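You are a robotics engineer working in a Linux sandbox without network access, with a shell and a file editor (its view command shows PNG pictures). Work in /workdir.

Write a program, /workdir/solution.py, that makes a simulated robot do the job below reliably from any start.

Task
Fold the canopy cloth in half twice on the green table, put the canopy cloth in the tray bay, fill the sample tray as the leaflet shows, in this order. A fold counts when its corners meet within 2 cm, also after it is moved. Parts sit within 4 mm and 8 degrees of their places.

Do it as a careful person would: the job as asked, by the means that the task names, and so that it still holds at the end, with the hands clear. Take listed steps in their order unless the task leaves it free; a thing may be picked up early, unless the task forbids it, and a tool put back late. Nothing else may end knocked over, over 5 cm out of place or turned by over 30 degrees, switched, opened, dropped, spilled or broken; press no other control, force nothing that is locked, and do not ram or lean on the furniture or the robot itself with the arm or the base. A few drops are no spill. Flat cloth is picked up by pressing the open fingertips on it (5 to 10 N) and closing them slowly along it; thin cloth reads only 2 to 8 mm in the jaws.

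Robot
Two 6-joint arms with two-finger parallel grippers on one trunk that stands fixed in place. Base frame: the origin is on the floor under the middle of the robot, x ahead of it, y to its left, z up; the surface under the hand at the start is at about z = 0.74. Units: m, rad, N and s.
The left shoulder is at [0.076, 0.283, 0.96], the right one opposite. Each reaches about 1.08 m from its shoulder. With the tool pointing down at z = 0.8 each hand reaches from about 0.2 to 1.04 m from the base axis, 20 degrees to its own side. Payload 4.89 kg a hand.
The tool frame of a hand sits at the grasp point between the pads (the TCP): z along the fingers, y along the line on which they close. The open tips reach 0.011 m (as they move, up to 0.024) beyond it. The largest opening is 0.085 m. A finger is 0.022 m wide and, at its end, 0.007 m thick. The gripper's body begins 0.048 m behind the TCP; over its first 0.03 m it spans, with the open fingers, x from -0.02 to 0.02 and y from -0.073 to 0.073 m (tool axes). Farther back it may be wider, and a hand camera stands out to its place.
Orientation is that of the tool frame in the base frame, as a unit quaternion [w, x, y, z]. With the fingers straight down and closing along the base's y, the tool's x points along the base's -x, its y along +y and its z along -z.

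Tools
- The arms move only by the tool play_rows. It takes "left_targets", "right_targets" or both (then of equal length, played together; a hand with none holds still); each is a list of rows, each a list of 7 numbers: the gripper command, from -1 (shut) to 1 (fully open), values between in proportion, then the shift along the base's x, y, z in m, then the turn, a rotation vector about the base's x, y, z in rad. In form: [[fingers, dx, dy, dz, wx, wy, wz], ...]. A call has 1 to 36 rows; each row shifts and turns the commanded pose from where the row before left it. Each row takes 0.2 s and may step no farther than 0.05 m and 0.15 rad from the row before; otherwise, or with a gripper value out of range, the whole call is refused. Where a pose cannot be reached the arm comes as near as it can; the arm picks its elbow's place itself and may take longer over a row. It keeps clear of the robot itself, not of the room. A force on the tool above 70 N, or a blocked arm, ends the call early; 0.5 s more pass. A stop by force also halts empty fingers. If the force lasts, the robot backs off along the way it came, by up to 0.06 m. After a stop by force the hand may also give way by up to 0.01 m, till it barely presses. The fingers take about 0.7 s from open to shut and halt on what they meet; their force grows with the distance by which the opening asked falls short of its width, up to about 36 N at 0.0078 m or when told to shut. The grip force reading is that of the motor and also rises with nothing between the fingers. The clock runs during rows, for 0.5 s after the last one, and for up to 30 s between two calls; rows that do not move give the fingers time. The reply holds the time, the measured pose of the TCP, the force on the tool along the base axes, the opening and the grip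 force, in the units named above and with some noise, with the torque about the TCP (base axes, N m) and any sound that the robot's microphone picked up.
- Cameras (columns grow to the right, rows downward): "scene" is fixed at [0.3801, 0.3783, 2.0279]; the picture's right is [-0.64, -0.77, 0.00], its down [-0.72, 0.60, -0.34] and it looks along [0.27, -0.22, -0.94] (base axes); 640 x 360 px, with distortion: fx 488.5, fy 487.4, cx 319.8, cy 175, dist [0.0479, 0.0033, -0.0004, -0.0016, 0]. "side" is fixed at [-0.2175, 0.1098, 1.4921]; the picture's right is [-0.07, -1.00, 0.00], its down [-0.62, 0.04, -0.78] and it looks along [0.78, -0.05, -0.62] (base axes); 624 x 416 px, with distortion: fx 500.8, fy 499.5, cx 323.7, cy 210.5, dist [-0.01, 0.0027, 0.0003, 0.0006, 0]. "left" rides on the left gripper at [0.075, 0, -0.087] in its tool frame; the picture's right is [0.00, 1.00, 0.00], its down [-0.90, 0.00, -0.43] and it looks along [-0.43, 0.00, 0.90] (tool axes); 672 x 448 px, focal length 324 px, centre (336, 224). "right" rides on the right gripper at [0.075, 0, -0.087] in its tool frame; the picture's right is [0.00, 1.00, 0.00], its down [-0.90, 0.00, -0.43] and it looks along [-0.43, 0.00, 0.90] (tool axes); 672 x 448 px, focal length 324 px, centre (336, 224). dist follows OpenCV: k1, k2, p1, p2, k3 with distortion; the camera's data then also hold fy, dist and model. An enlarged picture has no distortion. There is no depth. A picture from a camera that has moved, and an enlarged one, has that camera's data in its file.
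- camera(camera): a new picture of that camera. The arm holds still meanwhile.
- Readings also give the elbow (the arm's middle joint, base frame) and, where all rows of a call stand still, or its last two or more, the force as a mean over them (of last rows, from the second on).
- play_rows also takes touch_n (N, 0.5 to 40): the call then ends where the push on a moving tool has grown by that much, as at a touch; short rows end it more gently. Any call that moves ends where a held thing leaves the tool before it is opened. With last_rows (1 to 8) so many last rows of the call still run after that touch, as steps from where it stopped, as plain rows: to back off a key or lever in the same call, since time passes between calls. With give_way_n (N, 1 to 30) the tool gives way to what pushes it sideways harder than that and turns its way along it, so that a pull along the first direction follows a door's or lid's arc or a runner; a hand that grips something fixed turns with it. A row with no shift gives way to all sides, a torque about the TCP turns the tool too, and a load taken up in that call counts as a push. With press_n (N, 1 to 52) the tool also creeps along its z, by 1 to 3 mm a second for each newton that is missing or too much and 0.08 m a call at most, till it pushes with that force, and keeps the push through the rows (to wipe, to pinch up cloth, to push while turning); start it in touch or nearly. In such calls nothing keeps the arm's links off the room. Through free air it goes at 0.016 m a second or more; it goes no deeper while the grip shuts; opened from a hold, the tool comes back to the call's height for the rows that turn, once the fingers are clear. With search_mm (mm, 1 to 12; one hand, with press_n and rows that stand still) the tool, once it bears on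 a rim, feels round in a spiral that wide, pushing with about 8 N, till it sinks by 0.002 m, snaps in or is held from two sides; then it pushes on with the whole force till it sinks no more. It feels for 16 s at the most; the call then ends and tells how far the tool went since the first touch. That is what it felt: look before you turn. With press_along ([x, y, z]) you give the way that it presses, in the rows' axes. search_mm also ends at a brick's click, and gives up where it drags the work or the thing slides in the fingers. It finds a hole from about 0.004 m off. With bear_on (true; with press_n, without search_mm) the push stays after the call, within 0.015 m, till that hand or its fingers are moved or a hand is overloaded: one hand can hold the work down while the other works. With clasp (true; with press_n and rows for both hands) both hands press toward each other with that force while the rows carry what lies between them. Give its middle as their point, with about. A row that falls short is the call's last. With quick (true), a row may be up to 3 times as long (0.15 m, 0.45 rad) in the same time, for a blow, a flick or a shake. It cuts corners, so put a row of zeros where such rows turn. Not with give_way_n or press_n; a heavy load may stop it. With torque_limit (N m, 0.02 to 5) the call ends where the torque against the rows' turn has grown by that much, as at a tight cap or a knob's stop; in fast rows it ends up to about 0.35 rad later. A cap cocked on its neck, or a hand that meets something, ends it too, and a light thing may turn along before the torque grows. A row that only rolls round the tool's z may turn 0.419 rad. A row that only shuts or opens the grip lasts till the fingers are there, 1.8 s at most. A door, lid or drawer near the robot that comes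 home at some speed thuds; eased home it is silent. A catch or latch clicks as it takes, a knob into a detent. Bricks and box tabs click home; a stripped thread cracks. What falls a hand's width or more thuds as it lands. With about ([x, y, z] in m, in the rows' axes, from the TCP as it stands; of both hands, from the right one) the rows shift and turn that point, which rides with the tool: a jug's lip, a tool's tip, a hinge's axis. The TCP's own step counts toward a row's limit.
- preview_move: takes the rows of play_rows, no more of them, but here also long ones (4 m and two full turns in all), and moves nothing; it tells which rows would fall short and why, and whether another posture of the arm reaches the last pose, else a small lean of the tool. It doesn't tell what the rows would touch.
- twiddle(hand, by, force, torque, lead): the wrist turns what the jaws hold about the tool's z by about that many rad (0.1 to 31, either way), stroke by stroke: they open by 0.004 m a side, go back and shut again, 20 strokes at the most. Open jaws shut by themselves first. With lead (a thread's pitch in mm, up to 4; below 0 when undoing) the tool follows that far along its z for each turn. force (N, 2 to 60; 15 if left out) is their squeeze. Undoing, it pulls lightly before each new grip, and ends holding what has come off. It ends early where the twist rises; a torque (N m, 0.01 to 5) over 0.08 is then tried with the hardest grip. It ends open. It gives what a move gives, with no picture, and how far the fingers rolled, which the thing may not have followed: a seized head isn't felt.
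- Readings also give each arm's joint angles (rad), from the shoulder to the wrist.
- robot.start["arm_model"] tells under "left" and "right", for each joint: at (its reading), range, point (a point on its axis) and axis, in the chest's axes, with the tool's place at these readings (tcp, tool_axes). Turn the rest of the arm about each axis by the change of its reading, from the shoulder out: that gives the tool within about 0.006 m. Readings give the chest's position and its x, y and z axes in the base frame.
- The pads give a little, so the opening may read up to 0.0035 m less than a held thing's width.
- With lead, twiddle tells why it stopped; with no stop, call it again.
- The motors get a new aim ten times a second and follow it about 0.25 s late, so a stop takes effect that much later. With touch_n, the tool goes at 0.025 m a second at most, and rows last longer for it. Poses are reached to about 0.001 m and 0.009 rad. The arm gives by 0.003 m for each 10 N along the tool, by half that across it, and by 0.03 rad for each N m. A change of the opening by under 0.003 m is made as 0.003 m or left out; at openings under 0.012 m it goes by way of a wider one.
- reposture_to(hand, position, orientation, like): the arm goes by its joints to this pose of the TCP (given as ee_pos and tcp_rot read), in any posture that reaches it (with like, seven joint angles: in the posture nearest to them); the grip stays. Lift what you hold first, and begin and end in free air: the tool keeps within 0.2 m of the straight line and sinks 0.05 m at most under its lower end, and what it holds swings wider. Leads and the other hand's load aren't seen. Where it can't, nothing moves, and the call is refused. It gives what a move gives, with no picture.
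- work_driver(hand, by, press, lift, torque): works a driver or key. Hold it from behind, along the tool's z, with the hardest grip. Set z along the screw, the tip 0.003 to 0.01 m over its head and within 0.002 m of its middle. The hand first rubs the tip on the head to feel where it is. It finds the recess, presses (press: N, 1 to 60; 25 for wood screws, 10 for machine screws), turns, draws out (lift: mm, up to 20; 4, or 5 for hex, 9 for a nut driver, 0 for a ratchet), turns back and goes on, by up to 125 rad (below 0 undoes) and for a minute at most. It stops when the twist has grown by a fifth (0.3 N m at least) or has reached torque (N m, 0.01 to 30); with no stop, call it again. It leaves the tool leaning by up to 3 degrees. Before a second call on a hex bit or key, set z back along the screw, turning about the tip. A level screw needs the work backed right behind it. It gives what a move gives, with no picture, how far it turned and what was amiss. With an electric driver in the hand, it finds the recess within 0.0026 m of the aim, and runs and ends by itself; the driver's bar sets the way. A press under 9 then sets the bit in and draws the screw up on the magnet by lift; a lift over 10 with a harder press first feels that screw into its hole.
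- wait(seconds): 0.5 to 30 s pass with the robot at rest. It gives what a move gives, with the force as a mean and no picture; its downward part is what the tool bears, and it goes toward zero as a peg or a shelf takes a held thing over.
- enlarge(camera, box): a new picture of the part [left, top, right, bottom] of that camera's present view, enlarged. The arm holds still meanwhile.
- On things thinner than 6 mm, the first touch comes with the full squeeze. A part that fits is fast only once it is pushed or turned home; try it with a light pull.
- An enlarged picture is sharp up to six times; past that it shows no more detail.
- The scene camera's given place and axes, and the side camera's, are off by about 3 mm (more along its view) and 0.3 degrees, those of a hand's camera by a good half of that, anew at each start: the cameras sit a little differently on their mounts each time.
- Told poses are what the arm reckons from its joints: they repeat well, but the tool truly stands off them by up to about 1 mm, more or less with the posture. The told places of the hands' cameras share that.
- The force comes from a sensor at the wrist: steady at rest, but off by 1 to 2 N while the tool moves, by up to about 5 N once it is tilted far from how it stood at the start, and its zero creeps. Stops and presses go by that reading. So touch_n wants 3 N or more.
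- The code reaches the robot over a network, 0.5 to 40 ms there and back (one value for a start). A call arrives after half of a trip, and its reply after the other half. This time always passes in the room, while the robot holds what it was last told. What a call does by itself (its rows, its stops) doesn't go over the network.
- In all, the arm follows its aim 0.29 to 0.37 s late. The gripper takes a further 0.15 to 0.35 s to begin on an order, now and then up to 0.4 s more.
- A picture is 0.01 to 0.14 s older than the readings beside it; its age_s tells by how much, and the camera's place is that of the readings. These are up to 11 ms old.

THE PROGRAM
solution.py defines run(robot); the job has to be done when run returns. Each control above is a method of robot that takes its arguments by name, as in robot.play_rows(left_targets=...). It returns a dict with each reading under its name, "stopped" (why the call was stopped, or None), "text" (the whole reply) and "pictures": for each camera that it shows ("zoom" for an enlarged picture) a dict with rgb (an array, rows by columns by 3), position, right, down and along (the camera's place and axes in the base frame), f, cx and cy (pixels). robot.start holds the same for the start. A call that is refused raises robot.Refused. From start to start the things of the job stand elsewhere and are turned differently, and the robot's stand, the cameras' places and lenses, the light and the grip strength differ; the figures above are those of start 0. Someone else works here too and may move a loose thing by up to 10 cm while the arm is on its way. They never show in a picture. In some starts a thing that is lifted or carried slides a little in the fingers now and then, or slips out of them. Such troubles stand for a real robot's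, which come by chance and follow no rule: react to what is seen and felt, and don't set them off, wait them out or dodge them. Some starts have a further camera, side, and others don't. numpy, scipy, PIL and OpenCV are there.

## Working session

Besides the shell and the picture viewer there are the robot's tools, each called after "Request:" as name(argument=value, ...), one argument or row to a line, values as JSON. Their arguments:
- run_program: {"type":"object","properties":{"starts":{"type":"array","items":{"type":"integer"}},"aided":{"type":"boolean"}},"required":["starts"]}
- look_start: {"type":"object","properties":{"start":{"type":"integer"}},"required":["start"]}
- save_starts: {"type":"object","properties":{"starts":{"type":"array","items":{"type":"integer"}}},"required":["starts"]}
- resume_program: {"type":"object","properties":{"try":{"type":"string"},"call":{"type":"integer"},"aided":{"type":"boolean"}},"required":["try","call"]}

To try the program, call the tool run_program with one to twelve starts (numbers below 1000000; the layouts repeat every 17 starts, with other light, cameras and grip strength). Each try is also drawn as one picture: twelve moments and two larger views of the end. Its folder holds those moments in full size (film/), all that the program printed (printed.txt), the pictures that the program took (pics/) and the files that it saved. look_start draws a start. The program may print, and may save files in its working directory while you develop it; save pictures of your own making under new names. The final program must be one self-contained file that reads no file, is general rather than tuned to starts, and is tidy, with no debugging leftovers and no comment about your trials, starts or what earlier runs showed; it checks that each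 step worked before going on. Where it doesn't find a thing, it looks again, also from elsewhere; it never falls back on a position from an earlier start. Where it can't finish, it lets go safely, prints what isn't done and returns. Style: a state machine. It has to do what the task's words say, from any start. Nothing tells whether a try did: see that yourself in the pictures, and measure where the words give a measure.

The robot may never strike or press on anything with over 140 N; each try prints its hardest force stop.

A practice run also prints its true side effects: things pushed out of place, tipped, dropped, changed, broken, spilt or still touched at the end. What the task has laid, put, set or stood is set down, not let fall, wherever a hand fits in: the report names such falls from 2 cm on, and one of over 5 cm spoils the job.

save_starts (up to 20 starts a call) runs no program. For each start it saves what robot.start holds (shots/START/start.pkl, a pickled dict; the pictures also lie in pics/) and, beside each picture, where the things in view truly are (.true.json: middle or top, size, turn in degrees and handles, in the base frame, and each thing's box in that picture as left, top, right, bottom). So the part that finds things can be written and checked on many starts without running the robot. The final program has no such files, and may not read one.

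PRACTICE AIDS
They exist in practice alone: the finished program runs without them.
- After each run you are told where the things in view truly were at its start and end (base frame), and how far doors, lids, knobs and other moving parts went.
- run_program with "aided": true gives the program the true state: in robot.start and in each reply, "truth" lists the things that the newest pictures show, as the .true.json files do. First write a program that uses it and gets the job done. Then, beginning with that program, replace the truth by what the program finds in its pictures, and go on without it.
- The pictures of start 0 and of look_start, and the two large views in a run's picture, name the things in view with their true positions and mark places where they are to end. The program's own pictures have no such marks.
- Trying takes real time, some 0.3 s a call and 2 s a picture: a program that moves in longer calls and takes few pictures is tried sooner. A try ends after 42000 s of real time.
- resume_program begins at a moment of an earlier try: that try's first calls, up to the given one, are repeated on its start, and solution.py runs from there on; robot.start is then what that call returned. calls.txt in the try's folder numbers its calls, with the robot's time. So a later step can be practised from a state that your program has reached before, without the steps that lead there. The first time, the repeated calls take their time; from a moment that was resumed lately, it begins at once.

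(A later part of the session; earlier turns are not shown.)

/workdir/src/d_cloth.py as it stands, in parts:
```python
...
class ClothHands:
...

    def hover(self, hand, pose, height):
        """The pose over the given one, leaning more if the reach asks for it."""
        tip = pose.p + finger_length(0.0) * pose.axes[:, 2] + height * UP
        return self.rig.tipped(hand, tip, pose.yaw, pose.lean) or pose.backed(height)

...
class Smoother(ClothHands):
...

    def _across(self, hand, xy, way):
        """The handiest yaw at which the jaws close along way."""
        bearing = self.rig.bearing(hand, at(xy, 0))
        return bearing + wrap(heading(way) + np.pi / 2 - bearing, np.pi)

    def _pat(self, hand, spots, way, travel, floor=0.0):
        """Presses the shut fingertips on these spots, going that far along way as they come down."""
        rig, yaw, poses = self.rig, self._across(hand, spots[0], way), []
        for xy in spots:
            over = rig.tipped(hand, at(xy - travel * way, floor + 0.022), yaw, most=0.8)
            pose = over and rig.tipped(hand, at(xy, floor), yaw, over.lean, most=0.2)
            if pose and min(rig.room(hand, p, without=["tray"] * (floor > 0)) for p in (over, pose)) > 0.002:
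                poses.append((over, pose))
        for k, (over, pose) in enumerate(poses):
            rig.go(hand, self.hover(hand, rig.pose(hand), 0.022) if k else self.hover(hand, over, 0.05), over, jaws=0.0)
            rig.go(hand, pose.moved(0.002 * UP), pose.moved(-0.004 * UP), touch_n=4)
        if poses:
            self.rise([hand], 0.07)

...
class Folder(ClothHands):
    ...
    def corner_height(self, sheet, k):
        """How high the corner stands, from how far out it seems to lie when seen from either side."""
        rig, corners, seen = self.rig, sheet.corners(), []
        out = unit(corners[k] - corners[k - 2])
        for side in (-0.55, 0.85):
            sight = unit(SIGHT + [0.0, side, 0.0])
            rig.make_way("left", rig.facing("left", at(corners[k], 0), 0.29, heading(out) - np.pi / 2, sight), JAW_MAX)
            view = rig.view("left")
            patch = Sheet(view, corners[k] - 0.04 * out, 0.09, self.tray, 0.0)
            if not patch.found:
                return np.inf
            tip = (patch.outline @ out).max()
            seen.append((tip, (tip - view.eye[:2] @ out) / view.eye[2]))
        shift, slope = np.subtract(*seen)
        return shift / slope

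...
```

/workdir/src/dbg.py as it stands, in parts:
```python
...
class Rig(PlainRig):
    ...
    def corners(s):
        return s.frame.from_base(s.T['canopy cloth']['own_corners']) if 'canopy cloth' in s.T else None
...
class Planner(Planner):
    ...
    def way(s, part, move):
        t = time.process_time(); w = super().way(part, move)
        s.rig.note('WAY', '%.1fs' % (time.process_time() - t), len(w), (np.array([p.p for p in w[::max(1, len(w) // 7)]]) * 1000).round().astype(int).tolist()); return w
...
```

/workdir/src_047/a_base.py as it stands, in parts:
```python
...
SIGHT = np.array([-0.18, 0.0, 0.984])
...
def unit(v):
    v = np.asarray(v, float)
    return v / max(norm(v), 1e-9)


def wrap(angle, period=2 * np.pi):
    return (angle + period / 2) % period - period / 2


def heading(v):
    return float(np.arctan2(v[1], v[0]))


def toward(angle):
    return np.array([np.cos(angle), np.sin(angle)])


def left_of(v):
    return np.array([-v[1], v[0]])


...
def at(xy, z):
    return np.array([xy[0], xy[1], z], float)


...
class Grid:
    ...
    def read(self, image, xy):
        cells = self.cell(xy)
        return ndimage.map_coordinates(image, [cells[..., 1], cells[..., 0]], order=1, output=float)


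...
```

```bash
cd /workdir; python - <<'E'
s=open('src/d_cloth.py').read()
def rep(a,b,n=1):
    global s
    assert s.count(a)>=1,a
    s=s.replace(a,b) if n==0 else s.replace(a,b,n)
acr='''    def _across(self, hand, xy, way):
        """The handiest yaw at which the jaws close along way."""
        bearing = self.rig.bearing(hand, at(xy, 0))
        return bearing + wrap(heading(way) + np.pi / 2 - bearing, np.pi)

'''
rep(acr,'')
rep("    def hover(self, hand, pose, height):",acr.replace('_across','across')+"    def hover(self, hand, pose, height):")
rep("self._across(","self.across(",0)
rep('''        for side in (-0.55, 0.85):
            sight = unit(SIGHT + [0.0, side, 0.0])
''','''        yaw = self.across("left", corners[k], out)
        for slope in (-0.55, 0.85):
            sight = unit(SIGHT + [0.0, slope * out @ left_of(toward(yaw)), 0.0])
''')
rep("0.29, heading(out) - np.pi / 2, sight)","0.29, yaw, sight)")
rep('''        shift, slope = np.subtract(*seen)
        return shift / slope''','''        return np.divide(*np.subtract(*seen))''')
open('src/d_cloth.py','w').write(s)
E
./build.sh a_base.py b_scene.py c_sheet.py d_cloth.py e_parts.py f_fill.py g_job.py dbg.py x_cloth.py; for n in 0 5 2 4; do K1=1 python fake2.py $n 2>&1 | grep -v "unreachable spread" | cut -c1-200 | head -12; done; rm -rf src_052; cp -r src src_052; df -h /workdir | tail -1
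```

```text
start 0
   eye [-0.135 -0.014  0.284] lean [-0.43  0.41] room 0.199
   eye [-0.028 -0.137  0.217] lean [-0. -0.] room 0.156
0.66 s 0.66 s 0.99/1,1,0,1 P2 0.99/2,1,0,1 h3=-0.4(0) fold_once 0.49 e 0.49 fold_again 0.25 pat_packet 0.25 e 0.24 stow 0.25 0.25
253 s 157 calls {'tray': [0.12, -0.31]}
start 5
   eye [-0.139  0.004  0.283] lean [-0.43  0.35] room 0.202
   eye [-0.028 -0.137  0.217] lean [-0.  0.] room 0.156
0.66 s 0.66 s 0.99/2,1,1,2 P2 0.99/2,2,1,1 h3=0.0(0) fold_once 0.50 e 0.49 fold_again 0.25 pat_packet 0.25 e 0.24 stow 0.25 0.25
254 s 157 calls {'tray': [0.12, -0.31]}
start 2
   eye [-0.32  -0.017  0.259] lean [-0.   0.2] room 0.198
   eye [-0.084 -0.193  0.217] lean [-0.  0.] room 0.143
   eye [ 0.156 -0.44   0.25 ] lean [-0.  0.] room 0.133
   eye [-0.072 -0.205  0.217] lean [-0.  0.] room 0.134
   eye [-0.32  -0.017  0.259] lean [-0.   0.2] room 0.198
   eye [-0.084 -0.193  0.217] lean [-0.  0.] room 0.143
   eye [ 0.156 -0.44   0.25 ] lean [-0.  0.] room 0.133
   eye [-0.072 -0.205  0.217] lean [-0.  0.] room 0.134
0.66 s 0.66 s 0.99/2,2,0,2 P2 0.99/2,1,0,1 h3=6.4(0) h1=3.9(0) FLIP 0.99/2,2,1,1 P2 0.99/2,1,0,1 h3=6.4(0) h1=3.9(0) fold_once 0.49 e 0.49 fold_again 0.24 pat_packet 0.25 e 0.24 stow 0.25 0.25
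349 s 211 calls {'tray': [0.12, -0.3]}
start 4
   eye [-0.317 -0.017  0.26 ] lean [-0.01  0.2 ] room 0.197
   eye [-0.084 -0.193  0.217] lean [-0.  0.] room 0.143
   eye [ 0.156 -0.44   0.25 ] lean [-0.  0.] room 0.133
   eye [-0.072 -0.205  0.217] lean [-0.  0.] room 0.134
   eye [-0.317 -0.017  0.26 ] lean [-0.01  0.2 ] room 0.197
   eye [-0.084 -0.193  0.217] lean [ 0. -0.] room 0.143
   eye [ 0.156 -0.44   0.25 ] lean [ 0. -0.] room 0.133
   eye [-0.072 -0.205  0.217] lean [ 0. -0.] room 0.134
0.66 s 0.66 s 0.99/2,1,1,1 P2 0.99/2,2,1,1 h3=6.2(0) h1=3.8(0) FLIP 0.99/2,1,0,1 P2 0.99/2,2,1,1 h3=6.2(0) h1=3.8(0) fold_once 0.49 e 0.49 fold_again 0.24 pat_packet 0.25 e 0.24 stow 0.25 0.25
349 s 211 calls {'tray': [0.12, -0.3]}
/dev/vda        252G   13G   69G  16% /
```

Request:
run_program(
  starts=[816,817,818,819,820,821,822,823,824,825,830,831],
  aided=true,
)

```text
start 816: the program ran to its end; ended at 1051 s after 511 calls; force stops 0; side effects: none; picture: runs/052_start816/film.png
truly, at the start (base frame, m): canopy cloth middle [0.931, 0.224, 0.753], its own corners [[0.91, 0.359, 0.752], [0.917, 0.258, 0.741], [0.978, 0.168, 0.741], [1.018, 0.222, 0.75]], 32% lying open; green table top [0.919, 0.156, 0.74], turned -135.0 degrees; tray bay top [0.742, 0.015, 0.745], turned -135.0 degrees; red sample handle middle [0.691, -0.185, 0.779], turned -102.0 degrees; black sample handle middle [0.507, -0.157, 0.779], turned 111.0 degrees; blue sample handle middle [0.427, -0.041, 0.779], turned 53.0 degrees; yellow sample handle middle [0.56, -0.097, 0.779], turned -43.0 degrees; black sample runner middle [0.375, 0.048, 0.762], turned 74.0 degrees; white sample runner middle [0.483, 0.016, 0.762], turned 166.0 degrees; brown sample knob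 middle [0.313, -0.018, 0.759], turned 105.0 degrees; pink sample knob middle [0.65, -0.121, 0.759], turned -32.0 degrees; brown sample ferrule middle [0.441, 0.044, 0.767], turned 25.0 degrees; gold sample ferrule middle [0.764, -0.296, 0.767], turned -16.0 degrees; silver sample finial middle [0.507, -0.034, 0.755], turned 59.0 degrees; teal sample finial middle [0.649, -0.273, 0.755], turned 65.0 degrees; sample tray middle [0.677, 0.08, 0.752], turned -135.0 degrees
truly, at the end (base frame, m): canopy cloth middle [0.742, 0.02, 0.749], its own corners [[0.728, 0.111, 0.747], [0.739, 0.116, 0.756], [0.736, 0.117, 0.751], [0.737, 0.116, 0.746]], 25% lying open; green table top [0.919, 0.156, 0.74], turned -135.0 degrees; tray bay top [0.742, 0.015, 0.745], turned -135.0 degrees; red sample handle middle [0.691, -0.185, 0.779], turned -102.0 degrees; black sample handle middle [0.507, -0.157, 0.779], turned 111.0 degrees; blue sample handle middle [0.427, -0.041, 0.779], turned 53.0 degrees; yellow sample handle middle [0.56, -0.097, 0.779], turned -43.0 degrees; black sample runner middle [0.375, 0.048, 0.762], turned 74.0 degrees; white sample runner middle [0.483, 0.016, 0.762], turned 166.0 degrees; brown sample knob middle [0.313, -0.018, 0.759], turned 105.0 degrees; pink sample knob middle [0.65, -0.121, 0.759], turned -32.0 degrees; brown sample ferrule middle [0.441, 0.044, 0.767], turned 25.0 degrees; gold sample ferrule middle [0.764, -0.296, 0.767], turned -16.0 degrees; silver sample finial middle [0.507, -0.034, 0.755], turned 59.0 degrees; teal sample finial middle [0.649, -0.273, 0.755], turned 65.0 degrees; sample tray middle [0.677, 0.08, 0.752], turned -135.0 degrees
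0.32 s 0.35 P2 0.79 s 0.63 s 0.63 P2 0.31 s 0.31 s 0.31 P1 0.28 s 0.32 P2 0.42 s 0.41 s 0.42 P1 0.39 s 0.42 P2 0.94/12,10,7,4 e0 0.94/12,10,5,4 e1 0.96/10,3,5,4 r0 0.95/11,2,5,5 b0 0.95/12,2,5,5 o0 0.95/11,2,5,4 FLIP 0.58 [32,72,275] miss 0.57 P2 0.89/3,6,50,8 s 0.66 P2 0.94/3,11,9,4 e1 0.94/5,8,6,4 o1 0.94/5,8,6,4 SQ-35 0.99/3,8,3,3 SQ-11 0.99/3,8,3,4 h3=7.5(6) h1=12.1(12) FLIP 0.62 [66,72,289] P2 1.00/3,3,12,3 e2 1.00/3,3,10,3 r2 0.99/3,2,8,3 o2 0.99/3,2,7,3 SQ9 1.01/3,2,9,2 h3=3.7(2) fold_once 0.51 [4,7,288] e 0.51 [5,6,285] fold_again 0.26 [6,7,19] pat_packet 0.26 [5,6,14] e 0.27 [7,8,14] stow 0.27 [6,10,19] 0.27 [5,6,15]

start 817: the program ran to its end; ended at 547 s after 281 calls; force stops 0; side effects: none; picture: runs/052_start817/film.png
truly, at the start (base frame, m): canopy cloth middle [0.894, 0.279, 0.75], its own corners [[0.94, 0.423, 0.741], [0.911, 0.308, 0.741], [0.862, 0.171, 0.741], [0.956, 0.26, 0.741]], 37% lying open; green table top [0.919, 0.156, 0.74], turned -135.0 degrees; tray bay top [0.742, 0.015, 0.745], turned -135.0 degrees; red sample handle middle [0.708, -0.326, 0.779], turned 13.0 degrees; black sample handle middle [0.495, -0.184, 0.779], turned 140.0 degrees; blue sample handle middle [0.667, -0.123, 0.779], turned 35.0 degrees; yellow sample handle middle [0.576, -0.25, 0.779], turned 110.0 degrees; black sample runner middle [0.432, 0.114, 0.762], turned 174.0 degrees; white sample runner middle [0.371, -0.073, 0.762], turned -55.0 degrees; brown sample knob middle [0.557, -0.134, 0.759], turned -137.0 degrees; pink sample knob middle [0.467, 0.048, 0.759], turned -140.0 degrees; brown sample ferrule middle [0.621, -0.095, 0.767], turned -1.0 degrees; gold sample ferrule middle [0.402, 0.034, 0.767], turned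 88.0 degrees; silver sample finial middle [0.547, 0.011, 0.755], turned 144.0 degrees; teal sample finial middle [0.522, -0.085, 0.755], turned -75.0 degrees; sample tray middle [0.677, 0.08, 0.752], turned -135.0 degrees
truly, at the end (base frame, m): canopy cloth middle [0.746, 0.02, 0.748], its own corners [[0.747, 0.113, 0.754], [0.748, 0.115, 0.746], [0.743, 0.117, 0.747], [0.741, 0.117, 0.752]], 26% lying open; green table top [0.919, 0.156, 0.74], turned -135.0 degrees; tray bay top [0.742, 0.015, 0.745], turned -135.0 degrees; red sample handle middle [0.708, -0.326, 0.779], turned 13.0 degrees; black sample handle middle [0.495, -0.184, 0.779], turned 140.0 degrees; blue sample handle middle [0.667, -0.123, 0.779], turned 35.0 degrees; yellow sample handle middle [0.576, -0.25, 0.779], turned 110.0 degrees; black sample runner middle [0.432, 0.114, 0.762], turned 174.0 degrees; white sample runner middle [0.371, -0.073, 0.762], turned -55.0 degrees; brown sample knob middle [0.557, -0.134, 0.759], turned -137.0 degrees; pink sample knob middle [0.467, 0.048, 0.759], turned -140.0 degrees; brown sample ferrule middle [0.621, -0.095, 0.767], turned -1.0 degrees; gold sample ferrule middle [0.402, 0.034, 0.767], turned 88.0 degrees; silver sample finial middle [0.547, 0.011, 0.755], turned 144.0 degrees; teal sample finial middle [0.522, -0.085, 0.755], turned -75.0 degrees; leaflet middle [0.952, -0.099, 0.873], turned -141.0 degrees
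0.37 P2 0.56 s 0.53 s 0.56 P2 0.76 s 0.71 P2 0.96/12,5,16,3 e0 0.98/3,4,11,2 e2 0.99/3,5,3,2 SQ6 1.01/2,5,3,2 h3=5.3(4) h1=10.2(11) FLIP 0.64 [70,72,293] P2 0.97/7,1,4,3 e0 1.00/3,1,4,3 h3=6.5(4) h1=3.3(2) fold_once 0.51 [2,5,286] e 0.50 [5,14,284] fold_again 0.27 [5,9,13] pat_packet 0.27 [4,6,10] e 0.26 [5,6,10] stow 0.27 [4,7,11] 0.27 [5,5,9]

start 818: the program ran to its end; ended at 479 s after 232 calls; force stops 0; side effects: none; picture: runs/052_start818/film.png
truly, at the start (base frame, m): canopy cloth middle [0.812, 0.187, 0.758], its own corners [[0.752, 0.297, 0.741], [0.803, 0.202, 0.741], [0.852, 0.158, 0.744], [0.78, 0.227, 0.777]], 22% lying open; green table top [0.94, 0.11, 0.74], turned -90.0 degrees; tray bay top [0.914, -0.115, 0.745], turned -90.0 degrees; red sample handle middle [0.966, -0.293, 0.779], turned 33.0 degrees; black sample handle middle [1.069, -0.321, 0.779], turned 177.0 degrees; blue sample handle middle [0.992, -0.394, 0.779], turned 81.0 degrees; yellow sample handle middle [0.712, -0.414, 0.779], turned 16.0 degrees; black sample runner middle [0.806, -0.362, 0.762], turned 131.0 degrees; white sample runner middle [0.638, -0.364, 0.762], turned -137.0 degrees; brown sample knob middle [0.685, -0.295, 0.759], turned -52.0 degrees; pink sample knob middle [0.755, -0.285, 0.759], turned 39.0 degrees; brown sample ferrule middle [0.883, -0.44, 0.767], turned 124.0 degrees; gold sample ferrule middle [0.872, -0.396, 0.767], turned -61.0 degrees; silver sample finial middle [0.906, -0.305, 0.755], turned 160.0 degrees; teal sample finial middle [0.809, -0.268, 0.755], turned 100.0 degrees; sample tray middle [0.822, -0.115, 0.752], turned -90.0 degrees
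truly, at the end (base frame, m): canopy cloth middle [0.912, -0.105, 0.749], its own corners [[0.862, -0.024, 0.748], [0.838, -0.046, 0.748], [0.84, -0.041, 0.748], [0.842, -0.041, 0.747]], 27% lying open; green table top [0.94, 0.11, 0.74], turned -90.0 degrees; tray bay top [0.914, -0.115, 0.745], turned -90.0 degrees; red sample handle middle [0.966, -0.293, 0.779], turned 33.0 degrees; black sample handle middle [1.069, -0.321, 0.779], turned 177.0 degrees; blue sample handle middle [0.992, -0.394, 0.779], turned 81.0 degrees; yellow sample handle middle [0.712, -0.414, 0.779], turned 16.0 degrees; black sample runner middle [0.806, -0.362, 0.762], turned 131.0 degrees; white sample runner middle [0.638, -0.364, 0.762], turned -137.0 degrees; brown sample knob middle [0.685, -0.295, 0.759], turned -52.0 degrees; pink sample knob middle [0.755, -0.285, 0.759], turned 39.0 degrees; brown sample ferrule middle [0.883, -0.44, 0.767], turned 124.0 degrees; gold sample ferrule middle [0.872, -0.396, 0.767], turned -61.0 degrees; silver sample finial middle [0.906, -0.305, 0.755], turned 160.0 degrees; teal sample finial middle [0.809, -0.268, 0.755], turned 100.0 degrees
Not done: the cloth could not be spread out
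0.22 s 0.28 s 0.28 P1 0.32 s 0.32 P2 0.48 s 0.48 P2 1.00/16,3,5,6 e0 1.00/6,2,5,6 SQ-12 1.00/7,3,5,5 o0 1.00/4,2,5,5 h3=1.2(1) fold_once 0.51 [11,14,283] e 0.50 [13,19,280] fold_again 0.26 [1,2,8] pat_packet 0.26 [1,3,9] e 0.26 [2,5,10] stow 0.27 [2,4,6] 0.29 [2,5,33] 0.29 miss finish

start 819: the program ran to its end; ended at 893 s after 431 calls; force stops 0; side effects: none; picture: runs/052_start819/film.png
truly, at the start (base frame, m): canopy cloth middle [0.868, 0.273, 0.752], its own corners [[0.827, 0.409, 0.743], [0.867, 0.327, 0.741], [0.903, 0.246, 0.741], [0.921, 0.265, 0.761]], 36% lying open; green table top [0.919, 0.156, 0.74], turned -135.0 degrees; tray bay top [0.742, 0.015, 0.745], turned -135.0 degrees; red sample handle middle [0.436, -0.109, 0.779], turned -149.0 degrees; black sample handle middle [0.537, -0.058, 0.779], turned 105.0 degrees; blue sample handle middle [0.568, -0.255, 0.779], turned -21.0 degrees; yellow sample handle middle [0.533, -0.187, 0.779], turned 52.0 degrees; black sample runner middle [0.779, -0.248, 0.762], turned -97.0 degrees; white sample runner middle [0.529, 0.018, 0.762], turned -133.0 degrees; brown sample knob middle [0.472, -0.025, 0.759], turned -128.0 degrees; pink sample knob middle [0.382, 0.075, 0.759], turned -99.0 degrees; brown sample ferrule middle [0.618, -0.184, 0.767], turned 167.0 degrees; gold sample ferrule middle [0.712, -0.276, 0.767], turned -55.0 degrees; silver sample finial middle [0.639, -0.102, 0.755], turned 86.0 degrees; teal sample finial middle [0.36, 0.016, 0.755], turned -103.0 degrees; sample tray middle [0.677, 0.08, 0.752], turned -135.0 degrees
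truly, at the end (base frame, m): canopy cloth middle [0.744, 0.02, 0.748], its own corners [[0.74, 0.116, 0.747], [0.739, 0.116, 0.749], [0.736, 0.115, 0.753], [0.741, 0.113, 0.755]], 26% lying open; green table top [0.919, 0.156, 0.74], turned -135.0 degrees; tray bay top [0.742, 0.015, 0.745], turned -135.0 degrees; red sample handle middle [0.436, -0.109, 0.779], turned -149.0 degrees; black sample handle middle [0.537, -0.058, 0.779], turned 105.0 degrees; blue sample handle middle [0.568, -0.255, 0.779], turned -21.0 degrees; yellow sample handle middle [0.533, -0.187, 0.779], turned 52.0 degrees; black sample runner middle [0.779, -0.248, 0.762], turned -97.0 degrees; white sample runner middle [0.529, 0.018, 0.762], turned -133.0 degrees; brown sample knob middle [0.472, -0.025, 0.759], turned -128.0 degrees; pink sample knob middle [0.382, 0.075, 0.759], turned -99.0 degrees; brown sample ferrule middle [0.618, -0.184, 0.767], turned 167.0 degrees; gold sample ferrule middle [0.712, -0.276, 0.767], turned -55.0 degrees; silver sample finial middle [0.639, -0.102, 0.755], turned 86.0 degrees; teal sample finial middle [0.36, 0.016, 0.755], turned -103.0 degrees; leaflet middle [0.975, -0.065, 0.873], turned -137.0 degrees
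0.36 s 0.38 P2 0.45 s 0.42 s 0.43 P1 0.35 s 0.35 miss 0.35 P2 0.34 s 0.35 P2 0.46 s 0.48 P2 0.79 s 0.71 P2 0.99/3,1,7,4 e2 1.00/3,1,4,5 h3=3.8(2) h1=5.0(4) FLIP 0.64 [72,74,292] P2 1.00/3,1,3,3 SQ-6 1.02/3,1,3,3 h3=5.7(5) h1=4.8(4) FLIP 0.64 [74,74,292] P2 1.00/4,2,14,2 e2 1.00/4,2,7,2 o2 1.01/4,2,4,2 SQ-5 1.01/4,1,4,2 h3=4.3(3) fold_once 0.51 [3,8,285] e 0.50 [6,6,283] fold_again 0.26 [1,6,8] pat_packet 0.26 [1,6,9] e 0.26 [4,6,11] stow 0.27 [3,5,9] 0.27 [2,5,9]

start 820: the program ran to its end; ended at 527 s after 247 calls; force stops 0; side effects: none; picture: runs/052_start820/film.png
truly, at the start (base frame, m): canopy cloth middle [0.858, 0.254, 0.755], its own corners [[0.74, 0.301, 0.741], [0.836, 0.264, 0.741], [0.899, 0.257, 0.741], [0.844, 0.281, 0.77]], 27% lying open; green table top [0.94, 0.16, 0.74], turned -90.0 degrees; tray bay top [0.914, -0.065, 0.745], turned -90.0 degrees; red sample handle middle [0.857, -0.322, 0.779], turned -37.0 degrees; black sample handle middle [1.063, -0.156, 0.779], turned 148.0 degrees; blue sample handle middle [0.742, -0.381, 0.779], turned 125.0 degrees; yellow sample handle middle [0.929, -0.381, 0.779], turned -118.0 degrees; black sample runner middle [0.982, -0.218, 0.762], turned 32.0 degrees; white sample runner middle [0.78, -0.314, 0.762], turned -169.0 degrees; brown sample knob middle [0.716, -0.231, 0.759], turned -177.0 degrees; pink sample knob middle [0.665, -0.332, 0.759], turned 16.0 degrees; brown sample ferrule middle [1.042, -0.289, 0.767], turned -124.0 degrees; gold sample ferrule middle [0.769, -0.25, 0.767], turned 169.0 degrees; silver sample finial middle [0.663, -0.227, 0.755], turned 139.0 degrees; teal sample finial middle [0.928, -0.304, 0.755], turned -151.0 degrees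; sample tray middle [0.822, -0.065, 0.752], turned -90.0 degrees
truly, at the end (base frame, m): canopy cloth middle [0.909, -0.061, 0.748], its own corners [[0.844, 0.005, 0.75], [0.842, 0.006, 0.749], [0.841, 0.007, 0.748], [0.847, 0.009, 0.746]], 25% lying open; green table top [0.94, 0.16, 0.74], turned -90.0 degrees; tray bay top [0.914, -0.065, 0.745], turned -90.0 degrees; red sample handle middle [0.857, -0.322, 0.779], turned -37.0 degrees; black sample handle middle [1.063, -0.156, 0.779], turned 148.0 degrees; blue sample handle middle [0.742, -0.381, 0.779], turned 125.0 degrees; yellow sample handle middle [0.929, -0.381, 0.779], turned -118.0 degrees; black sample runner middle [0.982, -0.218, 0.762], turned 32.0 degrees; white sample runner middle [0.78, -0.314, 0.762], turned -169.0 degrees; brown sample knob middle [0.716, -0.231, 0.759], turned -177.0 degrees; pink sample knob middle [0.665, -0.332, 0.759], turned 16.0 degrees; brown sample ferrule middle [1.042, -0.289, 0.767], turned -124.0 degrees; gold sample ferrule middle [0.769, -0.25, 0.767], turned 169.0 degrees; silver sample finial middle [0.663, -0.227, 0.755], turned 139.0 degrees; teal sample finial middle [0.928, -0.304, 0.755], turned -151.0 degrees; sample tray middle [0.822, -0.065, 0.752], turned -90.0 degrees
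0.28 s 0.28 P2 0.42 s 0.39 s 0.38 P1 0.47 s 0.46 P2 0.67 s 0.52 P2 0.98/13,2,3,6 e0 1.00/4,1,4,5 SQ-5 1.01/4,1,3,4 h3=1.9(1) fold_once 0.50 [9,17,284] e 0.49 [8,30,280] fold_again 0.26 [3,6,15] pat_packet 0.26 [3,4,12] e 0.26 [1,6,13] stow 0.27 [2,3,6] 0.27 [2,2,7]

start 821: the program ran to its end; ended at 817 s after 395 calls; force stops 0; side effects: none; picture: runs/052_start821/film.png
truly, at the start (base frame, m): canopy cloth middle [0.959, 0.318, 0.757], its own corners [[0.966, 0.44, 0.755], [0.948, 0.347, 0.74], [0.988, 0.199, 0.741], [1.022, 0.279, 0.741]], 25% lying open; green table top [0.919, 0.226, 0.74], turned -135.0 degrees; tray bay top [0.742, 0.086, 0.745], turned -135.0 degrees; red sample handle middle [0.66, -0.118, 0.779], turned -19.0 degrees; black sample handle middle [0.615, -0.228, 0.779], turned -118.0 degrees; blue sample handle middle [0.512, -0.061, 0.779], turned 170.0 degrees; yellow sample handle middle [0.813, -0.202, 0.779], turned 166.0 degrees; black sample runner middle [0.685, -0.054, 0.762], turned -63.0 degrees; white sample runner middle [0.337, 0.037, 0.762], turned 76.0 degrees; brown sample knob middle [0.436, 0.164, 0.759], turned 157.0 degrees; pink sample knob middle [0.475, 0.019, 0.759], turned -177.0 degrees; brown sample ferrule middle [0.77, -0.122, 0.767], turned 119.0 degrees; gold sample ferrule middle [0.62, -0.052, 0.767], turned 113.0 degrees; silver sample finial middle [0.557, 0.025, 0.755], turned -83.0 degrees; teal sample finial middle [0.543, 0.08, 0.755], turned -37.0 degrees; sample tray middle [0.677, 0.151, 0.752], turned -135.0 degrees
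truly, at the end (base frame, m): canopy cloth middle [0.746, 0.087, 0.75], its own corners [[0.735, 0.181, 0.755], [0.741, 0.179, 0.751], [0.73, 0.18, 0.746], [0.754, 0.182, 0.754]], 26% lying open; green table top [0.919, 0.226, 0.74], turned -135.0 degrees; tray bay top [0.742, 0.086, 0.745], turned -135.0 degrees; red sample handle middle [0.66, -0.118, 0.779], turned -19.0 degrees; black sample handle middle [0.615, -0.228, 0.779], turned -118.0 degrees; blue sample handle middle [0.512, -0.061, 0.779], turned 170.0 degrees; yellow sample handle middle [0.813, -0.202, 0.779], turned 166.0 degrees; black sample runner middle [0.685, -0.054, 0.762], turned -63.0 degrees; white sample runner middle [0.337, 0.037, 0.762], turned 76.0 degrees; brown sample knob middle [0.436, 0.164, 0.759], turned 157.0 degrees; pink sample knob middle [0.475, 0.019, 0.759], turned -177.0 degrees; brown sample ferrule middle [0.77, -0.122, 0.767], turned 119.0 degrees; gold sample ferrule middle [0.62, -0.052, 0.767], turned 113.0 degrees; silver sample finial middle [0.557, 0.025, 0.755], turned -83.0 degrees; teal sample finial middle [0.543, 0.08, 0.755], turned -37.0 degrees; sample tray middle [0.677, 0.151, 0.752], turned -135.0 degrees
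0.24 s 0.27 P2 0.65 s 0.53 miss 0.53 P2 0.85/4,9,10,19 e1 0.87/4,8,10,13 e2 0.89/4,8,2,12 e3 0.89/4,8,2,13 r3 0.89/4,7,2,12 b3 0.89/4,8,2,11 o1 0.89/4,8,2,12 o3 0.90/4,8,2,10 FLIP 0.54 [11,83,271] s 0.54 s 0.54 miss 0.53 P2 0.41 P2 0.35 s 0.35 s 0.35 P2 0.89/10,3,18,4 c 0.89/10,2,21,5 e0 0.90/8,2,19,4 e2 0.91/8,2,5,5 o0 0.92/8,3,5,5 SQ30 0.96/7,2,5,4 SQ15 0.99/6,2,4,4 h3=3.6(1) fold_once 0.50 [14,16,295] e 0.48 [12,17,288] fold_again 0.26 [7,12,19] pat_packet 0.26 [9,10,20] e 0.27 [10,12,23] stow 0.28 [8,13,26] 0.28 [7,10,25]

start 822: the program ran to its end; ended at 1006 s after 470 calls; force stops 0; side effects: none; picture: runs/052_start822/film.png
truly, at the start (base frame, m): canopy cloth middle [0.784, 0.128, 0.756], its own corners [[0.689, 0.23, 0.755], [0.759, 0.154, 0.741], [0.863, 0.104, 0.741], [0.861, 0.183, 0.741]], 30% lying open; green table top [0.94, 0.06, 0.74], turned -90.0 degrees; tray bay top [0.914, -0.165, 0.745], turned -90.0 degrees; red sample handle middle [0.823, -0.316, 0.779], turned 77.0 degrees; black sample handle middle [0.977, -0.372, 0.779], turned 117.0 degrees; blue sample handle middle [1.109, -0.384, 0.779], turned 71.0 degrees; yellow sample handle middle [0.832, -0.481, 0.779], turned 143.0 degrees; black sample runner middle [0.872, -0.379, 0.762], turned -173.0 degrees; white sample runner middle [0.627, -0.341, 0.762], turned 176.0 degrees; brown sample knob middle [0.725, -0.351, 0.759], turned 71.0 degrees; pink sample knob middle [1.009, -0.44, 0.759], turned 51.0 degrees; brown sample ferrule middle [0.643, -0.446, 0.767], turned 158.0 degrees; gold sample ferrule middle [0.763, -0.453, 0.767], turned -124.0 degrees; silver sample finial middle [0.788, -0.394, 0.755], turned 73.0 degrees; teal sample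 finial middle [1.04, -0.327, 0.755], turned -17.0 degrees; sample tray middle [0.822, -0.165, 0.752], turned -90.0 degrees
truly, at the end (base frame, m): canopy cloth middle [0.834, 0.146, 0.747], its own corners [[0.908, -0.025, 0.745], [0.855, 0.208, 0.74], [0.841, 0.286, 0.741], [0.695, 0.105, 0.741]], 59% lying open; green table top [0.94, 0.06, 0.74], turned -90.0 degrees; tray bay top [0.914, -0.165, 0.745], turned -90.0 degrees; red sample handle middle [0.823, -0.316, 0.779], turned 77.0 degrees; black sample handle middle [0.977, -0.372, 0.779], turned 117.0 degrees; blue sample handle middle [1.109, -0.384, 0.779], turned 71.0 degrees; yellow sample handle middle [0.832, -0.481, 0.779], turned 143.0 degrees; black sample runner middle [0.872, -0.379, 0.762], turned -173.0 degrees; white sample runner middle [0.627, -0.341, 0.762], turned 176.0 degrees; brown sample knob middle [0.725, -0.351, 0.759], turned 71.0 degrees; pink sample knob middle [1.009, -0.44, 0.759], turned 51.0 degrees; brown sample ferrule middle [0.643, -0.446, 0.767], turned 158.0 degrees; gold sample ferrule middle [0.763, -0.453, 0.767], turned -124.0 degrees; silver sample finial middle [0.788, -0.394, 0.755], turned 73.0 degrees; teal sample finial middle [1.04, -0.327, 0.755], turned -17.0 degrees
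0.29 s 0.33 s 0.37 P1 0.40 s 0.45 P2 0.34 s 0.33 P2 0.37 P2 0.33 s 0.35 P2 0.46 s 0.43 s 0.43 P2 0.90/4,8,17,16 c 0.87/4,8,17,20 e1 0.88/4,4,18,19 e2 0.92/4,4,16,25 c 0.85/4,5,18,19 e3 0.84/3,5,17,7 r2 0.89/5,4,17,9 r3 0.90/5,4,17,9 b2 0.93/4,4,18,9 o2 0.94/4,4,18,9 o3 0.94/4,4,18,9 FLIP 0.60 [77,96,292] P2 0.97/10,16,5,5 e0 0.96/7,16,6,5 e1 0.97/7,11,6,5 r1 0.98/8,9,6,4 o0 0.98/8,8,6,5 o1 0.98/7,7,6,5 h3=2.4(1) fold_once 0.50 [10,13,279] e 0.49 [11,13,270] fold_again 0.30 [12,14,158] 0.30 s 0.33 s 0.33 P2 0.33 s 0.32 s 0.32 P2 0.57 s 0.54 P2 0.61 TIMEOUT

start 823: the program ran to its end; ended at 566 s after 285 calls; force stops 0; side effects: none; picture: runs/052_start823/film.png
truly, at the start (base frame, m): canopy cloth middle [0.867, 0.306, 0.755], its own corners [[0.902, 0.443, 0.752], [0.865, 0.335, 0.741], [0.891, 0.23, 0.741], [0.977, 0.305, 0.741]], 32% lying open; green table top [0.919, 0.156, 0.74], turned -135.0 degrees; tray bay top [0.742, 0.015, 0.745], turned -135.0 degrees; red sample handle middle [0.583, -0.14, 0.779], turned 33.0 degrees; black sample handle middle [0.636, -0.096, 0.779], turned -8.0 degrees; blue sample handle middle [0.667, -0.209, 0.779], turned 162.0 degrees; yellow sample handle middle [0.746, -0.257, 0.779], turned 125.0 degrees; black sample runner middle [0.532, -0.21, 0.762], turned 45.0 degrees; white sample runner middle [0.423, 0.084, 0.762], turned 35.0 degrees; brown sample knob middle [0.376, 0.043, 0.759], turned 165.0 degrees; pink sample knob middle [0.449, -0.109, 0.759], turned -178.0 degrees; brown sample ferrule middle [0.528, -0.104, 0.767], turned -115.0 degrees; gold sample ferrule middle [0.548, -0.023, 0.767], turned 74.0 degrees; silver sample finial middle [0.387, -0.033, 0.755], turned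 16.0 degrees; teal sample finial middle [0.505, 0.055, 0.755], turned -88.0 degrees; sample tray middle [0.677, 0.08, 0.752], turned -135.0 degrees
truly, at the end (base frame, m): canopy cloth middle [0.743, 0.02, 0.748], its own corners [[0.747, 0.113, 0.748], [0.743, 0.115, 0.748], [0.737, 0.115, 0.748], [0.739, 0.114, 0.748]], 26% lying open; green table top [0.919, 0.156, 0.74], turned -135.0 degrees; tray bay top [0.742, 0.015, 0.745], turned -135.0 degrees; red sample handle middle [0.583, -0.14, 0.779], turned 33.0 degrees; black sample handle middle [0.636, -0.096, 0.779], turned -8.0 degrees; blue sample handle middle [0.667, -0.209, 0.779], turned 162.0 degrees; yellow sample handle middle [0.746, -0.257, 0.779], turned 125.0 degrees; black sample runner middle [0.532, -0.21, 0.762], turned 45.0 degrees; white sample runner middle [0.423, 0.084, 0.762], turned 35.0 degrees; brown sample knob middle [0.376, 0.043, 0.759], turned 165.0 degrees; pink sample knob middle [0.449, -0.109, 0.759], turned -178.0 degrees; brown sample ferrule middle [0.528, -0.104, 0.767], turned -115.0 degrees; gold sample ferrule middle [0.548, -0.023, 0.767], turned 74.0 degrees; silver sample finial middle [0.387, -0.033, 0.755], turned 16.0 degrees; teal sample finial middle [0.505, 0.055, 0.755], turned -88.0 degrees; leaflet middle [0.962, -0.073, 0.873], turned -136.0 degrees
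0.32 P2 0.71 s 0.53 P2 0.96/7,8,16,10 c 0.96/6,9,12,11 e1 0.98/6,3,10,9 e2 0.99/6,3,3,10 e3 0.99/6,3,3,9 r3 0.99/6,3,3,10 b3 0.99/6,3,3,10 o3 0.99/6,3,3,10 FLIP 0.64 [72,74,290] P2 0.99/11,3,4,5 e0 0.98/14,2,4,4 r0 0.98/13,2,3,5 b0 0.99/8,2,3,5 o0 0.99/8,2,4,5 SQ5 1.00/6,2,4,4 h3=0.9(1) fold_once 0.51 [6,6,285] e 0.50 [5,11,284] fold_again 0.26 [2,4,9] pat_packet 0.27 [4,4,6] e 0.27 [3,5,8] stow 0.27 [4,4,11] 0.27 [2,4,10]

start 824: the program ran to its end; ended at 1228 s after 608 calls; force stops 0; side effects: none; picture: runs/052_start824/film.png
truly, at the start (base frame, m): canopy cloth middle [0.855, 0.336, 0.754], its own corners [[0.868, 0.47, 0.755], [0.853, 0.372, 0.741], [0.878, 0.284, 0.741], [0.919, 0.327, 0.755]], 29% lying open; green table top [0.919, 0.156, 0.74], turned -135.0 degrees; tray bay top [0.742, 0.015, 0.745], turned -135.0 degrees; red sample handle middle [0.655, -0.324, 0.779], turned 114.0 degrees; black sample handle middle [0.508, -0.145, 0.779], turned -13.0 degrees; blue sample handle middle [0.468, -0.042, 0.779], turned 61.0 degrees; yellow sample handle middle [0.598, -0.061, 0.779], turned 39.0 degrees; black sample runner middle [0.548, 0.004, 0.762], turned -20.0 degrees; white sample runner middle [0.448, 0.106, 0.762], turned -155.0 degrees; brown sample knob middle [0.417, 0.032, 0.759], turned 147.0 degrees; pink sample knob middle [0.638, -0.147, 0.759], turned -177.0 degrees; brown sample ferrule middle [0.351, 0.026, 0.767], turned -139.0 degrees; gold sample ferrule middle [0.4, -0.088, 0.767], turned 138.0 degrees; silver sample finial middle [0.43, -0.128, 0.755], turned -17.0 degrees; teal sample finial middle [0.56, -0.109, 0.755], turned 6.0 degrees; sample tray middle [0.677, 0.08, 0.752], turned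 -135.0 degrees
truly, at the end (base frame, m): canopy cloth middle [0.742, 0.022, 0.749], its own corners [[0.743, 0.113, 0.747], [0.735, 0.118, 0.749], [0.738, 0.121, 0.75], [0.743, 0.117, 0.751]], 25% lying open; green table top [0.919, 0.156, 0.74], turned -135.0 degrees; tray bay top [0.742, 0.015, 0.745], turned -135.0 degrees; red sample handle middle [0.655, -0.324, 0.779], turned 114.0 degrees; black sample handle middle [0.508, -0.145, 0.779], turned -13.0 degrees; blue sample handle middle [0.468, -0.042, 0.779], turned 61.0 degrees; yellow sample handle middle [0.598, -0.061, 0.779], turned 39.0 degrees; black sample runner middle [0.548, 0.004, 0.762], turned -20.0 degrees; white sample runner middle [0.448, 0.106, 0.762], turned -155.0 degrees; brown sample knob middle [0.417, 0.032, 0.759], turned 147.0 degrees; pink sample knob middle [0.638, -0.147, 0.759], turned -177.0 degrees; brown sample ferrule middle [0.351, 0.026, 0.767], turned -139.0 degrees; gold sample ferrule middle [0.4, -0.088, 0.767], turned 138.0 degrees; silver sample finial middle [0.43, -0.128, 0.755], turned -17.0 degrees; teal sample finial middle [0.56, -0.109, 0.755], turned 6.0 degrees; leaflet middle [0.91, -0.154, 0.873], turned -132.0 degrees
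0.28 s 0.32 P2 0.55 s 0.55 P2 0.57 s 0.53 s 0.55 P2 0.74 s 0.63 P2 0.98/12,2,3,8 e0 1.00/3,2,3,9 e3 0.99/3,2,3,9 r3 0.98/2,2,4,10 b3 0.97/2,2,3,7 o3 0.98/3,2,4,9 SQ-5 1.00/2,2,3,8 h3=5.9(2) h1=11.1(11) FLIP 0.62 [71,72,288] P2 0.91/24,2,7,24 e0 0.90/19,2,6,23 c 0.91/18,2,6,22 e3 0.91/18,2,6,24 r0 0.91/15,2,5,23 r3 0.92/15,1,6,23 b0 0.91/18,2,6,23 b3 0.91/18,2,6,23 o0 0.92/16,2,5,23 o3 0.92/17,1,5,24 FLIP 0.56 [78,81,274] P2 0.90/23,2,11,19 e0 0.97/3,1,8,21 e2 1.00/3,1,3,21 e3 1.00/3,1,3,11 r3 1.00/3,1,3,9 o3 1.00/3,1,3,9 h3=10.8(8) h1=6.1(5) FLIP 0.64 [69,70,287] P2 1.00/13,1,6,2 e0 1.00/6,1,7,1 e2 1.00/7,1,3,2 o0 1.00/9,1,3,1 h3=7.0(5) h1=2.3(1) fold_once 0.51 [6,6,284] e 0.50 [6,6,284] fold_again 0.26 [4,4,9] pat_packet 0.26 [4,4,6] e 0.26 [4,5,8] stow 0.27 [5,6,10] 0.27 [4,6,10]

start 825: the program ran to its end; ended at 411 s after 215 calls; force stops 0; side effects: none; picture: runs/052_start825/film.png
truly, at the start (base frame, m): canopy cloth middle [0.917, 0.247, 0.755], its own corners [[0.877, 0.364, 0.755], [0.899, 0.278, 0.741], [0.953, 0.126, 0.741], [1.012, 0.238, 0.741]], 29% lying open; green table top [0.919, 0.156, 0.74], turned -135.0 degrees; tray bay top [0.742, 0.015, 0.745], turned -135.0 degrees; red sample handle middle [0.675, -0.166, 0.779], turned -134.0 degrees; black sample handle middle [0.786, -0.304, 0.779], turned -126.0 degrees; blue sample handle middle [0.548, -0.143, 0.779], turned 45.0 degrees; yellow sample handle middle [0.682, -0.312, 0.779], turned 18.0 degrees; black sample runner middle [0.515, -0.036, 0.762], turned -27.0 degrees; white sample runner middle [0.473, -0.081, 0.762], turned -171.0 degrees; brown sample knob middle [0.417, -0.028, 0.759], turned 170.0 degrees; pink sample knob middle [0.48,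 0.009, 0.759], turned -156.0 degrees; brown sample ferrule middle [0.4, 0.069, 0.767], turned -177.0 degrees; gold sample ferrule middle [0.569, -0.007, 0.767], turned -11.0 degrees; silver sample finial middle [0.603, -0.234, 0.755], turned -169.0 degrees; teal sample finial middle [0.566, -0.085, 0.755], turned -45.0 degrees; sample tray middle [0.677, 0.08, 0.752], turned -135.0 degrees
truly, at the end (base frame, m): canopy cloth middle [0.743, 0.019, 0.748], its own corners [[0.747, 0.112, 0.748], [0.737, 0.113, 0.746], [0.746, 0.113, 0.753], [0.742, 0.115, 0.749]], 26% lying open; green table top [0.919, 0.156, 0.74], turned -135.0 degrees; tray bay top [0.742, 0.015, 0.745], turned -135.0 degrees; red sample handle middle [0.675, -0.166, 0.779], turned -134.0 degrees; black sample handle middle [0.786, -0.304, 0.779], turned -126.0 degrees; blue sample handle middle [0.548, -0.143, 0.779], turned 45.0 degrees; yellow sample handle middle [0.682, -0.312, 0.779], turned 18.0 degrees; black sample runner middle [0.515, -0.036, 0.762], turned -27.0 degrees; white sample runner middle [0.473, -0.081, 0.762], turned -171.0 degrees; brown sample knob middle [0.417, -0.028, 0.759], turned 170.0 degrees; pink sample knob middle [0.48, 0.009, 0.759], turned -156.0 degrees; brown sample ferrule middle [0.4, 0.069, 0.767], turned -177.0 degrees; gold sample ferrule middle [0.569, -0.007, 0.767], turned -11.0 degrees; silver sample finial middle [0.603, -0.234, 0.755], turned -169.0 degrees; teal sample finial middle [0.566, -0.085, 0.755], turned -45.0 degrees; sample tray middle [0.677, 0.08, 0.752], turned -135.0 degrees
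0.29 P2 0.86/12,20,63,4 s 0.75 P2 0.96/5,1,9,10 e2 0.99/5,1,3,11 e3 0.98/5,1,3,10 r3 0.98/5,1,3,10 b3 0.98/6,1,4,10 o3 0.99/6,1,3,9 SQ-12 1.00/5,1,2,9 h3=4.4(3) h1=3.1(2) fold_once 0.51 [3,9,283] e 0.49 [8,9,278] fold_again 0.26 [6,6,14] pat_packet 0.26 [6,7,11] e 0.25 [6,7,20] stow 0.27 [4,7,13] 0.27 [5,6,11]

start 830: the program ran to its end; ended at 439 s after 209 calls; force stops 0; side effects: none; picture: runs/052_start830/film.png
truly, at the start (base frame, m): canopy cloth middle [0.855, 0.323, 0.757], its own corners [[0.837, 0.448, 0.749], [0.862, 0.363, 0.741], [0.87, 0.272, 0.74], [0.867, 0.35, 0.76]], 27% lying open; green table top [0.919, 0.156, 0.74], turned -135.0 degrees; tray bay top [0.742, 0.015, 0.745], turned -135.0 degrees; red sample handle middle [0.693, -0.318, 0.779], turned -78.0 degrees; black sample handle middle [0.533, -0.115, 0.779], turned 53.0 degrees; blue sample handle middle [0.562, -0.016, 0.779], turned 55.0 degrees; yellow sample handle middle [0.758, -0.183, 0.779], turned -113.0 degrees; black sample runner middle [0.356, -0.057, 0.762], turned -93.0 degrees; white sample runner middle [0.473, 0.028, 0.762], turned -132.0 degrees; brown sample knob middle [0.565, -0.179, 0.759], turned 141.0 degrees; pink sample knob middle [0.453, -0.035, 0.759], turned 64.0 degrees; brown sample ferrule middle [0.75, -0.262, 0.767], turned 175.0 degrees; gold sample ferrule middle [0.354, 0.02, 0.767], turned -73.0 degrees; silver sample finial middle [0.663, -0.162, 0.755], turned -125.0 degrees; teal sample finial middle [0.427, 0.073, 0.755], turned -88.0 degrees; sample tray middle [0.677, 0.08, 0.752], turned -135.0 degrees
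truly, at the end (base frame, m): canopy cloth middle [0.744, 0.019, 0.748], its own corners [[0.743, 0.115, 0.752], [0.745, 0.111, 0.75], [0.74, 0.113, 0.75], [0.739, 0.115, 0.746]], 26% lying open; green table top [0.919, 0.156, 0.74], turned -135.0 degrees; tray bay top [0.742, 0.015, 0.745], turned -135.0 degrees; red sample handle middle [0.693, -0.318, 0.779], turned -78.0 degrees; black sample handle middle [0.533, -0.115, 0.779], turned 53.0 degrees; blue sample handle middle [0.562, -0.016, 0.779], turned 55.0 degrees; yellow sample handle middle [0.758, -0.183, 0.779], turned -113.0 degrees; black sample runner middle [0.356, -0.057, 0.762], turned -93.0 degrees; white sample runner middle [0.473, 0.028, 0.762], turned -132.0 degrees; brown sample knob middle [0.565, -0.179, 0.759], turned 141.0 degrees; pink sample knob middle [0.453, -0.035, 0.759], turned 64.0 degrees; brown sample ferrule middle [0.75, -0.262, 0.767], turned 175.0 degrees; gold sample ferrule middle [0.354, 0.02, 0.767], turned -73.0 degrees; silver sample finial middle [0.663, -0.162, 0.755], turned -125.0 degrees; teal sample finial middle [0.427, 0.073, 0.755], turned -88.0 degrees; sample tray middle [0.677, 0.08, 0.752], turned -135.0 degrees
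0.26 s 0.30 P2 0.39 s 0.38 s 0.38 P2 0.54 s 0.50 P2 0.98/5,2,5,5 h3=3.3(1) fold_once 0.51 [9,11,285] e 0.50 [10,11,283] fold_again 0.26 [4,4,9] pat_packet 0.26 [3,4,8] e 0.27 [3,5,10] stow 0.27 [4,5,8] 0.27 [4,5,8]

start 831: the program ran to its end; ended at 879 s after 438 calls; force stops 0; side effects: none; picture: runs/052_start831/film.png
truly, at the start (base frame, m): canopy cloth middle [0.837, 0.354, 0.76], its own corners [[0.84, 0.465, 0.755], [0.86, 0.366, 0.741], [0.891, 0.291, 0.744], [0.873, 0.397, 0.771]], 17% lying open; green table top [0.919, 0.156, 0.74], turned -135.0 degrees; tray bay top [0.742, 0.015, 0.745], turned -135.0 degrees; red sample handle middle [0.562, -0.26, 0.779], turned -8.0 degrees; black sample handle middle [0.729, -0.251, 0.779], turned 138.0 degrees; blue sample handle middle [0.509, -0.033, 0.779], turned 98.0 degrees; yellow sample handle middle [0.821, -0.337, 0.779], turned -158.0 degrees; black sample runner middle [0.402, -0.025, 0.762], turned -162.0 degrees; white sample runner middle [0.469, 0.029, 0.762], turned 113.0 degrees; brown sample knob middle [0.42, 0.082, 0.759], turned 86.0 degrees; pink sample knob middle [0.696, -0.186, 0.759], turned 170.0 degrees; brown sample ferrule middle [0.562, -0.128, 0.767], turned 15.0 degrees; gold sample ferrule middle [0.428, -0.067, 0.767], turned -150.0 degrees; silver sample finial middle [0.371, -0.068, 0.755], turned 48.0 degrees; teal sample finial middle [0.636, -0.136, 0.755], turned 127.0 degrees; sample tray middle [0.677, 0.08, 0.752], turned -135.0 degrees
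truly, at the end (base frame, m): canopy cloth middle [0.742, 0.019, 0.75], its own corners [[0.731, 0.111, 0.753], [0.736, 0.11, 0.753], [0.735, 0.117, 0.748], [0.748, 0.115, 0.754]], 26% lying open; green table top [0.919, 0.156, 0.74], turned -135.0 degrees; tray bay top [0.742, 0.015, 0.745], turned -135.0 degrees; red sample handle middle [0.562, -0.26, 0.779], turned -8.0 degrees; black sample handle middle [0.729, -0.251, 0.779], turned 138.0 degrees; blue sample handle middle [0.509, -0.033, 0.779], turned 98.0 degrees; yellow sample handle middle [0.821, -0.337, 0.779], turned -158.0 degrees; black sample runner middle [0.402, -0.025, 0.762], turned -162.0 degrees; white sample runner middle [0.469, 0.029, 0.762], turned 113.0 degrees; brown sample knob middle [0.42, 0.082, 0.759], turned 86.0 degrees; pink sample knob middle [0.696, -0.186, 0.759], turned 170.0 degrees; brown sample ferrule middle [0.562, -0.128, 0.767], turned 15.0 degrees; gold sample ferrule middle [0.428, -0.067, 0.767], turned -150.0 degrees; silver sample finial middle [0.371, -0.068, 0.755], turned 48.0 degrees; teal sample finial middle [0.636, -0.136, 0.755], turned 127.0 degrees; leaflet middle [0.958, -0.067, 0.873], turned -135.0 degrees
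0.17 P2 0.42 s 0.40 s 0.40 P2 0.87/7,18,11,3 e0 0.88/4,17,10,3 e1 0.88/4,13,12,3 e2 0.88/4,12,9,3 r1 0.93/3,10,9,3 r2 0.93/4,11,5,2 b1 0.93/4,11,5,2 o1 0.93/4,11,5,2 FLIP 0.59 [70,71,294] P2 0.89/1,9,16,4 c 0.91/1,11,14,5 e1 0.91/1,7,14,4 e2 0.92/0,7,5,4 o1 0.92/1,8,6,4 P2 0.91/1,10,33,20 e1 0.92/1,8,32,14 e2 0.94/1,8,17,12 e3 0.94/1,8,18,5 r2 0.98/1,7,13,5 b2 0.96/1,7,16,6 o1 0.96/1,7,16,5 o2 0.98/1,9,10,5 s 0.80 P2 1.00/8,9,4,2 e0 0.98/6,9,4,2 e1 0.99/7,3,3,2 o0 0.99/8,3,3,2 SQ6 1.00/8,2,4,2 h3=3.3(2) fold_once 0.50 [12,17,290] e 0.50 [10,15,285] e 0.50 [10,15,285] fold_again 0.26 [9,10,16] pat_packet 0.26 [10,10,17] e 0.26 [9,12,16] stow 0.27 [5,10,17] 0.27 [5,9,17]
```

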